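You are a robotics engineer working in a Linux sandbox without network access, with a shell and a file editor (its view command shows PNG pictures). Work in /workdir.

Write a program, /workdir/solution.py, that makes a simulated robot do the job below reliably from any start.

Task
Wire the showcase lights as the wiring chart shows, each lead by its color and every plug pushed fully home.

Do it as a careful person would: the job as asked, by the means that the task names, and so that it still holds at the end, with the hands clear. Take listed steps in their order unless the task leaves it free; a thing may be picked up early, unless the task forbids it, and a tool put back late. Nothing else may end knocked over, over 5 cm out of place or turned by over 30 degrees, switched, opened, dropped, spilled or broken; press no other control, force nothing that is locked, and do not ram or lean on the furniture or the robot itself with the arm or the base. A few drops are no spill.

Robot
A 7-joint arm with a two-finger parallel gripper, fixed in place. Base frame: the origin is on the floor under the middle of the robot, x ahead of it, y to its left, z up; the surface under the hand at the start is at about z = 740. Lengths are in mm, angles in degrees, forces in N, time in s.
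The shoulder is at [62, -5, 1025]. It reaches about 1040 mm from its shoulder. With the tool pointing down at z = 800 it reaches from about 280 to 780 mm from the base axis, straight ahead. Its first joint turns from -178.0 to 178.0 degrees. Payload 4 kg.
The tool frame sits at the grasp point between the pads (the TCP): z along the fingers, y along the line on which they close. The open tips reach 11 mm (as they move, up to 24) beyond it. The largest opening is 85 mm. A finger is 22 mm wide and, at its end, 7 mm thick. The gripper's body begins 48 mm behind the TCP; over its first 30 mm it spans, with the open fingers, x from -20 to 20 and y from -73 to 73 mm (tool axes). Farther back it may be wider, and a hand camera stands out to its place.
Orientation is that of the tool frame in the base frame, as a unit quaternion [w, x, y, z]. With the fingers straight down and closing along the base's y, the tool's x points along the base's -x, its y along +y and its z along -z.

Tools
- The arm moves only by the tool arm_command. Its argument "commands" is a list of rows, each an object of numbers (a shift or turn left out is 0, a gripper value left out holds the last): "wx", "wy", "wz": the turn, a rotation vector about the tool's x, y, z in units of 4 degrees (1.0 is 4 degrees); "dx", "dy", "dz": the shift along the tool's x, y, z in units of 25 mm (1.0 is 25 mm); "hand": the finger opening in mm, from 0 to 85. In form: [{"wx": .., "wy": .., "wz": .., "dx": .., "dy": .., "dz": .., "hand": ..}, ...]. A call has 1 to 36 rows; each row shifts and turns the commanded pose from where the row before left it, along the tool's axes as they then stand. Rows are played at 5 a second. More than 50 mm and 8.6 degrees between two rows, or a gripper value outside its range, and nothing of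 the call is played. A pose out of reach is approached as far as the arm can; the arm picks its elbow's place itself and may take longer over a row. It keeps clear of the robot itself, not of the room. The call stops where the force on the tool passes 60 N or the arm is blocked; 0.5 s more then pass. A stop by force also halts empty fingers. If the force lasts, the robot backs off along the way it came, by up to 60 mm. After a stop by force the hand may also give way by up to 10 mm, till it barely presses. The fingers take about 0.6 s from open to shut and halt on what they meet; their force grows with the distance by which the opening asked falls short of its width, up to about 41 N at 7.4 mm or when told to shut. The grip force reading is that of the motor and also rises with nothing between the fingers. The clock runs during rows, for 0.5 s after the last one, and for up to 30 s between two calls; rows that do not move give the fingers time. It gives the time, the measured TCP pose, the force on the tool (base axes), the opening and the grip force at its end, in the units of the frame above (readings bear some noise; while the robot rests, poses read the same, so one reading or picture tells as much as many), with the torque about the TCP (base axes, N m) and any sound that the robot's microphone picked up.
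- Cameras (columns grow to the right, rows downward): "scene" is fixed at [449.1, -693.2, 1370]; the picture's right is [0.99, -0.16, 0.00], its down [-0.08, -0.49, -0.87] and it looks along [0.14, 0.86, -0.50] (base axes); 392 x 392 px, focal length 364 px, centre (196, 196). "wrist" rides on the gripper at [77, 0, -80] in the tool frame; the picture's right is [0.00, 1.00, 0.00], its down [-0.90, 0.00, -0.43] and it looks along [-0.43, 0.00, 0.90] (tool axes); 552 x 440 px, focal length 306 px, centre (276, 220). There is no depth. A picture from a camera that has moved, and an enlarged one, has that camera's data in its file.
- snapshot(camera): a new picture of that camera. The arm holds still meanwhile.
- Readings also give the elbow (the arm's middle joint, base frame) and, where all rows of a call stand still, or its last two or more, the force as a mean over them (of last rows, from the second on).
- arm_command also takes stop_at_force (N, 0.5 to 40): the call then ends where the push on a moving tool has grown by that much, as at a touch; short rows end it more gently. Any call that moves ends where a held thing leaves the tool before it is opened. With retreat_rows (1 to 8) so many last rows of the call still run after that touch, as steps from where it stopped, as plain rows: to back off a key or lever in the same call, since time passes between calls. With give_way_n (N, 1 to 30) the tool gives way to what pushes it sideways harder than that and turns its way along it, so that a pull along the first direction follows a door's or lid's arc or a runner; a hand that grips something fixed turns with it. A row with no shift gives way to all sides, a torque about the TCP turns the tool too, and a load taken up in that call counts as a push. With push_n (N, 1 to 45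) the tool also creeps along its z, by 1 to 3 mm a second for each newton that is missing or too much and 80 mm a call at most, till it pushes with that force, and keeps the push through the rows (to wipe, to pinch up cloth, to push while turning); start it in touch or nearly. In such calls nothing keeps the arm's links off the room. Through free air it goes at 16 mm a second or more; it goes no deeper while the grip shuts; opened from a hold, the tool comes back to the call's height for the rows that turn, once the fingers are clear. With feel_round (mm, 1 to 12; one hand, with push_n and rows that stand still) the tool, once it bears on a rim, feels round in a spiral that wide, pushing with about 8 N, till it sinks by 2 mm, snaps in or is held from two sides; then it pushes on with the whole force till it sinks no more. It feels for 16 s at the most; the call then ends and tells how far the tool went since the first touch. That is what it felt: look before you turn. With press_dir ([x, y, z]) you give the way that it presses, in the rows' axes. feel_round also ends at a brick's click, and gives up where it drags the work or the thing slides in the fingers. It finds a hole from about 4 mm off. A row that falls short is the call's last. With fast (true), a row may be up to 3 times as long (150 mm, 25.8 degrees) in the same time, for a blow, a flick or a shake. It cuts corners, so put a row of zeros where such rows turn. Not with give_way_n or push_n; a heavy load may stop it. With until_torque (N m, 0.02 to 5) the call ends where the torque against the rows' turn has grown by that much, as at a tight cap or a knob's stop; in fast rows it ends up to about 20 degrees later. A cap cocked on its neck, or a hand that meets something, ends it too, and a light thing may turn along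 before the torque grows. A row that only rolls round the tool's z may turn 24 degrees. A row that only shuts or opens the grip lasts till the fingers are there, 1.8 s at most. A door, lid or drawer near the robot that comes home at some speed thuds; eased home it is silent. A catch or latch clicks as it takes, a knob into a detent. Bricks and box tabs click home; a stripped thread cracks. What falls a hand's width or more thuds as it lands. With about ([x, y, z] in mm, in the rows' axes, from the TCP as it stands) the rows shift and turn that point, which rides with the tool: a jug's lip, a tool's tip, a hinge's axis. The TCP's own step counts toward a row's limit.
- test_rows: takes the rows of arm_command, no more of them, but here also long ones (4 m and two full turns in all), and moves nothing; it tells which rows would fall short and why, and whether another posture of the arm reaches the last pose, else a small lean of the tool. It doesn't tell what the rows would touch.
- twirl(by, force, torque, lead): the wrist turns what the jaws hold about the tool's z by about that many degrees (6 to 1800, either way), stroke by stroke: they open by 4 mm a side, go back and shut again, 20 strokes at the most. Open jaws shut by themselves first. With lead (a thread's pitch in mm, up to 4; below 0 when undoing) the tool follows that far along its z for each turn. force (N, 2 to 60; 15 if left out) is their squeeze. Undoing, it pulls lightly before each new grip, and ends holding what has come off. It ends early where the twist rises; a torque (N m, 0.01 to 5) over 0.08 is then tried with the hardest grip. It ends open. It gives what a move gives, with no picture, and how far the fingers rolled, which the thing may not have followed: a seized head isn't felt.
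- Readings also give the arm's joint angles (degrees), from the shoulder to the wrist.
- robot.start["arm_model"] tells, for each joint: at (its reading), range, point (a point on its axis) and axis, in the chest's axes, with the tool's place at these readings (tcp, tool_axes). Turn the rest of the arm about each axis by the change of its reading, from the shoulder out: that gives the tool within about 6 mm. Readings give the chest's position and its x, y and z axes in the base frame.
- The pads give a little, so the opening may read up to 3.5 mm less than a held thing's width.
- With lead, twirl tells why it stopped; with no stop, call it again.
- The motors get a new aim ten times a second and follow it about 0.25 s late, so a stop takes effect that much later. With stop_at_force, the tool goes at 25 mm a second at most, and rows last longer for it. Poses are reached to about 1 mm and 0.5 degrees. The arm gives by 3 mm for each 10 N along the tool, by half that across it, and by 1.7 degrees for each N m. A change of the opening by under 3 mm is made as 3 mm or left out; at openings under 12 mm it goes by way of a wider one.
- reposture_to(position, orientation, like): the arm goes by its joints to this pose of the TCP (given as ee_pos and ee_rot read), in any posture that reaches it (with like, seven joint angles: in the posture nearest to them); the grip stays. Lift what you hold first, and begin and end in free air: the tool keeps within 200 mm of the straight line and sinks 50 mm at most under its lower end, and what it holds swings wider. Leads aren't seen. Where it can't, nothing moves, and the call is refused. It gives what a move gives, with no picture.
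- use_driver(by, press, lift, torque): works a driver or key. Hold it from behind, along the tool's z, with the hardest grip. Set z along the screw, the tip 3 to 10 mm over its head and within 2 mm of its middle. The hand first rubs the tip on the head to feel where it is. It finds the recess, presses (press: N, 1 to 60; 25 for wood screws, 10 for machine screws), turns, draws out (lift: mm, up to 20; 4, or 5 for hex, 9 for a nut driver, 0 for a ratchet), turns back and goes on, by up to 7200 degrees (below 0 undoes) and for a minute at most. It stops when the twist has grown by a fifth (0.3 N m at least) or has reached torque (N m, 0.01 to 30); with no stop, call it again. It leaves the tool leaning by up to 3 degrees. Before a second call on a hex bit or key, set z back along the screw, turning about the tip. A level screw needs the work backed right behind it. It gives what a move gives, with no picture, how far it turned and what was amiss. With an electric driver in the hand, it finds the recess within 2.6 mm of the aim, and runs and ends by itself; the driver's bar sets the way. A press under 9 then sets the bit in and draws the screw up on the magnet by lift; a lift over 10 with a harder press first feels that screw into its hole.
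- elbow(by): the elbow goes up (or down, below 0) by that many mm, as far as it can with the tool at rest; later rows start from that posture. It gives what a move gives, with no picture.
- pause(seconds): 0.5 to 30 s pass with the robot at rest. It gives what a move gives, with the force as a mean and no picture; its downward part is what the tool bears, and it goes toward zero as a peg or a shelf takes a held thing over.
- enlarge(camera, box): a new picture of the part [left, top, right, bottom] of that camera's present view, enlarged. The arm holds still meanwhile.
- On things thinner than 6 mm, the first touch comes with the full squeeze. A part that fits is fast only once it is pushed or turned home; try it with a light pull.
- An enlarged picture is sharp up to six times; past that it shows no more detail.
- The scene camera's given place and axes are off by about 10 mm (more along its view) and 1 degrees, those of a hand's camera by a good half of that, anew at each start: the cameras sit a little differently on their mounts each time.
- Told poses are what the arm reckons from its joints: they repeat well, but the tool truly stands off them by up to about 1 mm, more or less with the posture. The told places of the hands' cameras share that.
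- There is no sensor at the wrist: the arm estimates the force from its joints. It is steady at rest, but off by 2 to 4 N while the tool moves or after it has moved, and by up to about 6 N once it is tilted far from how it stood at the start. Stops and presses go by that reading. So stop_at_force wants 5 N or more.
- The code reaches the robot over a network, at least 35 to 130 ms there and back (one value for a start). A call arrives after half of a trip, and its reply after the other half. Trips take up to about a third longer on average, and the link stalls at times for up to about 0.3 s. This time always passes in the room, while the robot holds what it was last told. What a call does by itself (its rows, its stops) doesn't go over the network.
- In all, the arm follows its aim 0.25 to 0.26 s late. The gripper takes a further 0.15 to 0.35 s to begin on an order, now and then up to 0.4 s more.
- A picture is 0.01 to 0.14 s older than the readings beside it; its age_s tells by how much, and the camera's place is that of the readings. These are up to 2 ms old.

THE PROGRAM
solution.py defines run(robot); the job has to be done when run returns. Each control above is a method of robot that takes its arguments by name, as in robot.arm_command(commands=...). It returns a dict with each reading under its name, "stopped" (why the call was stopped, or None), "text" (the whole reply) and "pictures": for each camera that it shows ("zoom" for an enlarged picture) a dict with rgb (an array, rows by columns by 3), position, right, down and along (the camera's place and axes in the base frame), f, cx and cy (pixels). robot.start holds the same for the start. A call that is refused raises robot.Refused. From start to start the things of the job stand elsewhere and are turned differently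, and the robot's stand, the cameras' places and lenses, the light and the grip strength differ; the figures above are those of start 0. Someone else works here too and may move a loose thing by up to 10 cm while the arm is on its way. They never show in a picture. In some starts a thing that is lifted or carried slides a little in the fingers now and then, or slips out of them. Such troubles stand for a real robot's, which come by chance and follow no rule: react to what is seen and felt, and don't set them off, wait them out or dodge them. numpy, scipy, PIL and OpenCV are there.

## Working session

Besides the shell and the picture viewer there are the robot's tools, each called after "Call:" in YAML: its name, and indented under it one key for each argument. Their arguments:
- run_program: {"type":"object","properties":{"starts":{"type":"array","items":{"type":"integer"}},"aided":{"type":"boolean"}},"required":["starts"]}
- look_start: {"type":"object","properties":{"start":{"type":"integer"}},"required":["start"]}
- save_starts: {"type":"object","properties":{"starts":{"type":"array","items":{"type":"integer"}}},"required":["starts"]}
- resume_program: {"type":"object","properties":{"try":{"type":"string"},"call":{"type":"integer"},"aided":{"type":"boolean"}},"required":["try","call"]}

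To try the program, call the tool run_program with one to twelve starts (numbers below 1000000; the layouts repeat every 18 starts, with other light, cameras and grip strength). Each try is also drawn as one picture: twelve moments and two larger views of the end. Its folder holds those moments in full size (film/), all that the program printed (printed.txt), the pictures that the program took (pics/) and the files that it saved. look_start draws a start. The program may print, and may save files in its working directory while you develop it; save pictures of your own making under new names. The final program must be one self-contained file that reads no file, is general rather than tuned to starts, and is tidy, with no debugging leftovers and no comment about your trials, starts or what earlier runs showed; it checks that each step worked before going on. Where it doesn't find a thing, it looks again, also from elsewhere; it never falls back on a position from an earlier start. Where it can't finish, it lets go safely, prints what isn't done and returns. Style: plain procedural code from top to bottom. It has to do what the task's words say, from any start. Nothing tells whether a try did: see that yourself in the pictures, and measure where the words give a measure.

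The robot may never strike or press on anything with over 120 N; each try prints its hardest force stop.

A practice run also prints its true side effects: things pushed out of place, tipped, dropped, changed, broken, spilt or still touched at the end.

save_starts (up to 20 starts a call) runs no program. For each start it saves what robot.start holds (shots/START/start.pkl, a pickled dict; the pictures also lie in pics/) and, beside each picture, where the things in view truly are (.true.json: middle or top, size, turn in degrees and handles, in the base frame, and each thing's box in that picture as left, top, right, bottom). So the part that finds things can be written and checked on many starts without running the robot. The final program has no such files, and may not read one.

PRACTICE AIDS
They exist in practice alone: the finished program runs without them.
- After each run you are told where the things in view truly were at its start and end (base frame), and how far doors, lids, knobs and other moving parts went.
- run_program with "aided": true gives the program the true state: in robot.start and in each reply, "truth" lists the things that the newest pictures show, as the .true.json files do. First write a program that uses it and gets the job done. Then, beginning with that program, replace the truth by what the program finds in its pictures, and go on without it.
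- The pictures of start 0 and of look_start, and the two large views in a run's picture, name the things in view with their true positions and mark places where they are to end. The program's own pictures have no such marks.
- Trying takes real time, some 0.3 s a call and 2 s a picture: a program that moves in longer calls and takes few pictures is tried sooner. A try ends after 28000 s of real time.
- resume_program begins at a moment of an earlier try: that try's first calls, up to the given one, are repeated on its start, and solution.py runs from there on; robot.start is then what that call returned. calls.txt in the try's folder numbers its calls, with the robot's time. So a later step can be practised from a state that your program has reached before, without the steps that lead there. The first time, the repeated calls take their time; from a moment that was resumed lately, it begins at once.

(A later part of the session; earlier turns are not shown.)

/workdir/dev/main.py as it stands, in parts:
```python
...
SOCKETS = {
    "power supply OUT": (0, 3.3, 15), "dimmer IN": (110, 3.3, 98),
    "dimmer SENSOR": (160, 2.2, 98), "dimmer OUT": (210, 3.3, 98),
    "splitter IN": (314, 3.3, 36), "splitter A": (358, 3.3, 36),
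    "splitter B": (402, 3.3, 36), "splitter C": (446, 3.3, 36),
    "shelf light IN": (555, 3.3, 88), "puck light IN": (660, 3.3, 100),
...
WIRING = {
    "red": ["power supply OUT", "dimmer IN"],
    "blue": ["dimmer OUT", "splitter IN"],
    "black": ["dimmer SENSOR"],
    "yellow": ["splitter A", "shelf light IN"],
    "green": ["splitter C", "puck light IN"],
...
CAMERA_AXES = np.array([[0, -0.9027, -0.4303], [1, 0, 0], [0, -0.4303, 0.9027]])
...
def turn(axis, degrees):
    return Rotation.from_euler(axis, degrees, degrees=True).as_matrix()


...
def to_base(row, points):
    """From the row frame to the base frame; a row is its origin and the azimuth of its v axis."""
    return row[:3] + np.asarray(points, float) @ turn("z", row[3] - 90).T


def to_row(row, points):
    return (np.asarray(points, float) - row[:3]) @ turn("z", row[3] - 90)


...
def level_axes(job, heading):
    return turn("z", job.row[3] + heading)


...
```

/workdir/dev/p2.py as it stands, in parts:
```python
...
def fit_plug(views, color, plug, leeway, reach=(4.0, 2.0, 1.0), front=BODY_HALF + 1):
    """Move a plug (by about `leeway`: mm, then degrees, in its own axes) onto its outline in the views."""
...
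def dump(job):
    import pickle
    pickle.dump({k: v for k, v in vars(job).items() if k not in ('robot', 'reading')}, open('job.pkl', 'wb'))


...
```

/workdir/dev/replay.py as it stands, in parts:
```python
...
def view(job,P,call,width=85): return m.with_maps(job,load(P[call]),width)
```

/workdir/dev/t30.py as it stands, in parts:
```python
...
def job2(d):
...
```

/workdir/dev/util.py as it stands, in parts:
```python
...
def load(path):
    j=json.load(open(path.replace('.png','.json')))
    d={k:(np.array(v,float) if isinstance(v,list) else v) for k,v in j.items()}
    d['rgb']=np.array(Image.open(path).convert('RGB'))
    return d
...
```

View /workdir/view/a.png

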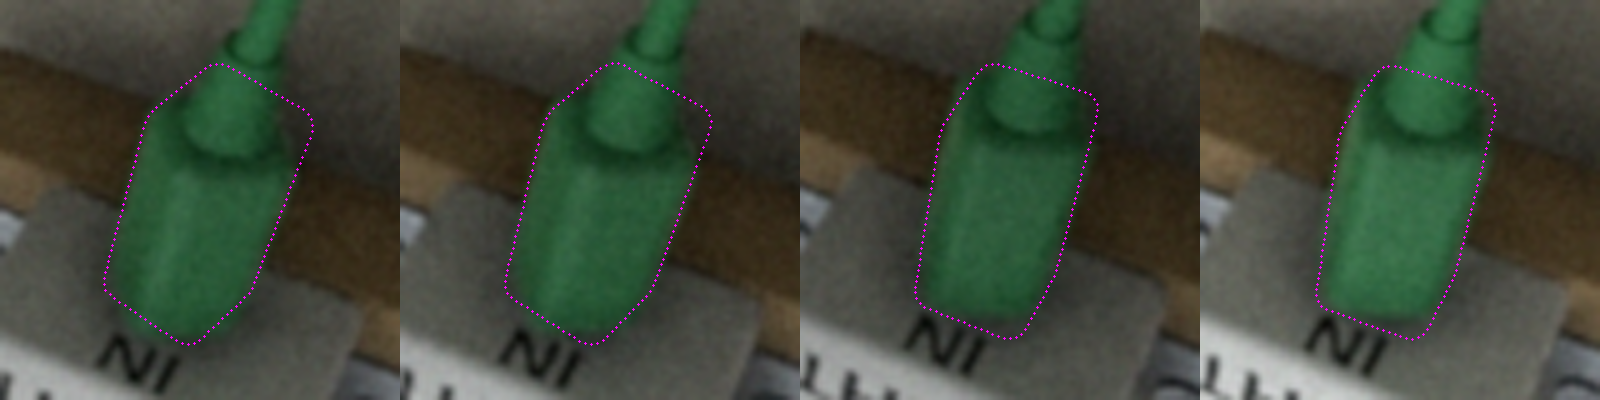

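```bash
cd /workdir/dev; cat > t31.py <<'E'
from t30 import *
from multiprocessing import Pool
COLOR={n:c for c,ns in m.WIRING.items() for n in ns}
def one(d):
    job,P=job2(d); job.robot=SimpleNamespace(truth=None); out=[]
    for c,f in P.items():
        if 'zoom' in f: continue
        p=load(f); R=np.column_stack([p['right'],p['down'],p['along']])@m.CAMERA_AXES.T
        t=m.to_row(job.row,p['position']-R@m.CAMERA_AT)
        name=next((n for n in COLOR if np.linalg.norm(t-[m.SOCKETS[n][0],-35,75])<10),None)
        if name is None: continue
        v=view(job,P,c); r=[]
        for roll in (0,-30,30):
            home=SimpleNamespace(at=m.to_base(job.row,job.sockets[name]-[0,m.BODY_HALF,0]),axes=m.level_axes(job,0)@m.turn('x',roll))
            q=m.fit_plug([v],COLOR[name],home,[5,1,0.01,8,0.01,2],(6.0,3.0,1.5,1.0),front=10)
            r.append([q.shift[0],roll+q.shift[3],q.fitting,q.share])
        out.append((d,c,name,np.array(r)))
    return out
if __name__=='__main__':
    D=[os.path.basename(f) for p in ('035','036','040') for f in sorted(glob.glob(f'/workdir/runs/{p}*'))]
    with Pool(2) as p: R=[r for rs in p.map(one,D) for r in rs]
    pickle.dump(R,open('seats.pkl','wb')); print(len(R))
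E
time python3 t31.py; cat > t32.py <<'E'
import pickle,numpy as np,collections
np.set_printoptions(suppress=True,linewidth=200)
R=pickle.load(open('/workdir/dev/seats.pkl','rb'))
G=collections.defaultdict(list)
for d,c,n,r in R: G[d,n].append((c,r))
for label,pick in (('level only',lambda r:r[0]),('best count',lambda r:r[r[:,2].argmax()]),('best, level +3',lambda r:r[(r[:,2]+[3,0,0]).argmax()])):
    dr=[(pick(g[1][1])[0]-pick(g[0][1])[0],k) for k,g in G.items() if len(g)>1]; ab=np.array([pick(r)[0] for *_,r in R])
    x=np.array([a for a,_ in dr]); print(label,'drift sd',x.std().round(2),'abs',ab.mean().round(2),ab.std().round(2),ab.min().round(2),[(round(float(a),2),k[0][9:],k[1]) for a,k in sorted(dr)[:4]])
print(sum(r[:,2].argmax()>0 for *_,r in R),'of',len(R),'prefer a rolled start')
for d,c,n,r in R:
    if r[1:,2].max()>r[0,2]+3: print(d[9:],c,n,r[0,:3].round(1),r[r[:,2].argmax(),:3].round(1))
E
python3 t32.py | head -50
```

```text
658
level only drift sd 0.3 abs 1.27 0.61 -1.76 [(-1.54, '6028', 'puck light IN'), (-1.43, '9114', 'shelf light IN'), (-1.31, '9142', 'puck light IN'), (-1.24, '9115', 'puck light IN')]
best count drift sd 0.28 abs 1.23 0.63 -0.68 [(-1.58, '9142', 'puck light IN'), (-1.05, '81237', 'splitter IN'), (-0.81, '6022', 'dimmer SENSOR'), (-0.72, '6021', 'splitter IN')]
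best, level +3 drift sd 0.29 abs 1.24 0.63 -0.68 [(-1.58, '9142', 'puck light IN'), (-1.05, '81237', 'splitter IN'), (-0.81, '6022', 'dimmer SENSOR'), (-0.72, '6021', 'splitter IN')]
447 of 658 prefer a rolled start
6012 40 power supply OUT [ 0.9 -0.7 49. ] [ 0.6 11.7 69. ]
6012 57 dimmer IN [ 0.8 -0.8 68. ] [ 0.8  8.7 73. ]
6012 76 splitter IN [ 1.4 -0.3 60. ] [ 1.2  8.5 68. ]
6012 131 splitter A [ 1.7 -0.6 27. ] [ 1.7 17.9 56. ]
6012 182 puck light IN [ 1.2 -4.6 62. ] [  1.2 -20.2  69. ]
6012 184 power supply OUT [ 0.9 -1.1 47. ] [ 0.8 10.1 70. ]
6012 186 dimmer IN [ 0.9 -0.8 48. ] [ 0.7 11.4 71. ]
6012 192 splitter IN [ 1.1 -0.6 53. ] [ 1.  10.1 73. ]
6012 194 splitter A [ 1.4 -1.8 32. ] [ 1.7 16.6 57. ]
6012 200 puck light IN [ 1.5 -5.5 61. ] [  1.5 -20.6  68. ]
6013 40 power supply OUT [ 0.8 -1.  23. ] [  0.2 -16.   66. ]
6013 57 dimmer IN [ 0.8 -1.1 37. ] [ 0.5 11.5 70. ]
6013 76 splitter IN [ 1.  -0.6 46. ] [ 0.8 11.  68. ]
6013 144 splitter A [ 1.6 -0.9 29. ] [ 1.5 17.6 57. ]
6013 178 puck light IN [ 2.4 -2.5 67. ] [  2.6 -21.8  71. ]
6013 195 splitter C [ 1.7 -1.1 56. ] [ 1.3  8.2 67. ]
6013 197 power supply OUT [ 0.7 -1.3 29. ] [ 0.4 12.5 68. ]
6013 199 dimmer IN [ 0.5 -1.2 28. ] [ 0.2 12.3 69. ]
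6013 205 splitter IN [ 1.5 -0.5 49. ] [ 1.3 10.2 71. ]
6013 207 splitter A [ 1.5 -1.2 32. ] [ 1.2 16.4 57. ]
6013 209 splitter C [ 1.5 -0.8 56. ] [ 1.1  7.5 67. ]
6013 211 shelf light IN [ 1.9  9.3 59. ] [  2.4 -22.9  63. ]
6013 213 puck light IN [ 1.8 -1.8 63. ] [  2.  -21.2  71. ]
6014 190 puck light IN [ 1.5 -5.5 61. ] [  1.8 -20.8  70. ]
6014 225 puck light IN [ 1.4 -6.6 62. ] [  1.5 -20.6  70. ]
6015 40 power supply OUT [ 1.4  0.3 61. ] [ 1.1 -8.5 72. ]
6015 93 splitter IN [ 1.8  0.6 64. ] [ 1.6 -5.6 69. ]
6015 112 dimmer SENSOR [ 1.6  2.  62. ] [ 1.3  5.6 70. ]
6015 131 splitter A [ 2.1  0.8 49. ] [  1.9 -14.2  69. ]
6015 148 shelf light IN [ 2.4  0.3 49. ] [  2.6 -12.5  63. ]
6015 165 puck light IN [ 1.6  2.6 65. ] [  1.8 -13.9  72. ]
6015 184 power supply OUT [ 1.1  0.1 61. ] [ 0.9 -8.6 72. ]
6015 192 splitter IN [ 1.6  0.3 67. ] [ 1.3 -5.7 72. ]
6015 194 splitter A [ 1.9  0.5 45. ] [  1.8 -13.2  67. ]
6015 198 shelf light IN [ 2.4  0.3 50. ] [  2.3 -11.8  64. ]
6015 200 puck light IN [ 1.8  3.  61. ] [  2.  -14.1  72. ]
6016 40 power supply OUT [ 1.3  0.1 44. ] [ 0.8 12.8 69. ]
6016 57 dimmer IN [ 0.8 -0.2 46. ] [ 0.3 11.7 70. ]
6016 128 splitter IN [ 1.9 -0.  51. ] [ 1.5 10.8 68. ]
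6016 147 dimmer SENSOR [ 1.4 -0.8 55. ] [ 1.5 -4.  63. ]
6016 179 shelf light IN [ 2.5 12.5 48. ] [  3.  -24.7  55. ]
6016 196 splitter A [ 2.1 -0.1 27. ] [ 2.  20.1 54. ]
6016 213 puck light IN [ 1.6 -0.8 61. ] [  1.8 -18.9  69. ]
6016 230 splitter C [ 2.2 -0.3 59. ] [ 1.9  9.5 67. ]
6016 232 power supply OUT [ 1. -0. 39.] [ 0.5 13.4 67. ]
6016 234 dimmer IN [ 0.9 -0.1 44. ] [ 0.6 12.2 70. ]
real	4m51.985s
user	8m4.301s
sys	0m37.848s
Traceback (most recent call last):
  File "/workdir/dev/t32.py", line 11, in <module>
    if r[1:,2].max()>r[0,2]+3: print(d[9:],c,n,r[0,:3].round(1),r[r[:,2].argmax(),:3].round(1))
                               ~~~~~^^^^^^^^^^^^^^^^^^^^^^^^^^^^^^^^^^^^^^^^^^^^^^^^^^^^^^^^^^^
BrokenPipeError: [Errno 32] Broken pipe
```

```bash
cd /workdir; cmp solution.py dev/final_v035.py && echo same; python3 -c "import ast;ast.parse(open('solution.py').read());print('parses')"; grep -nE "print\(|open\(|pickle|truth|dbg|debug|import |sleep" solution.py; grep -niE "start [0-9]|trial|earlier run|layout" solution.py; python3 - <<'E'
import ast,re
s=open('/workdir/solution.py').read(); t=ast.parse(s)
names=[n.name for n in t.body if isinstance(n,ast.FunctionDef)]+[x.id for n in t.body if isinstance(n,ast.Assign) for x in ast.walk(n.targets[0]) if isinstance(x,ast.Name)]
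print('unused:',[n for n in names if len(re.findall(r'\b%s\b'%n,s))<2])
E
```

```text
same
parses
7:from types import SimpleNamespace
9:import cv2
10:import numpy as np
11:from scipy.optimize import least_squares
12:from scipy.spatial.transform import Rotation
1110:        print("Not done: the sockets were not found, so no lead is plugged in.")
1116:        print("The robot refused a call:", refusal)
1118:    print("Not done: no plug is fully home in " + ", ".join(amiss) if amiss else "All leads are plugged in.")
unused: ['run']
```

```bash
cd /workdir && cmp solution.py dev/final_v035.py && echo same && python3 -c "import ast;ast.parse(open('solution.py').read());print('parses')" && wc -l solution.py && grep -n "open(\|truth\|pickle\|imwrite\|np.save" solution.py
```

```text
same
parses
1118 solution.py
```

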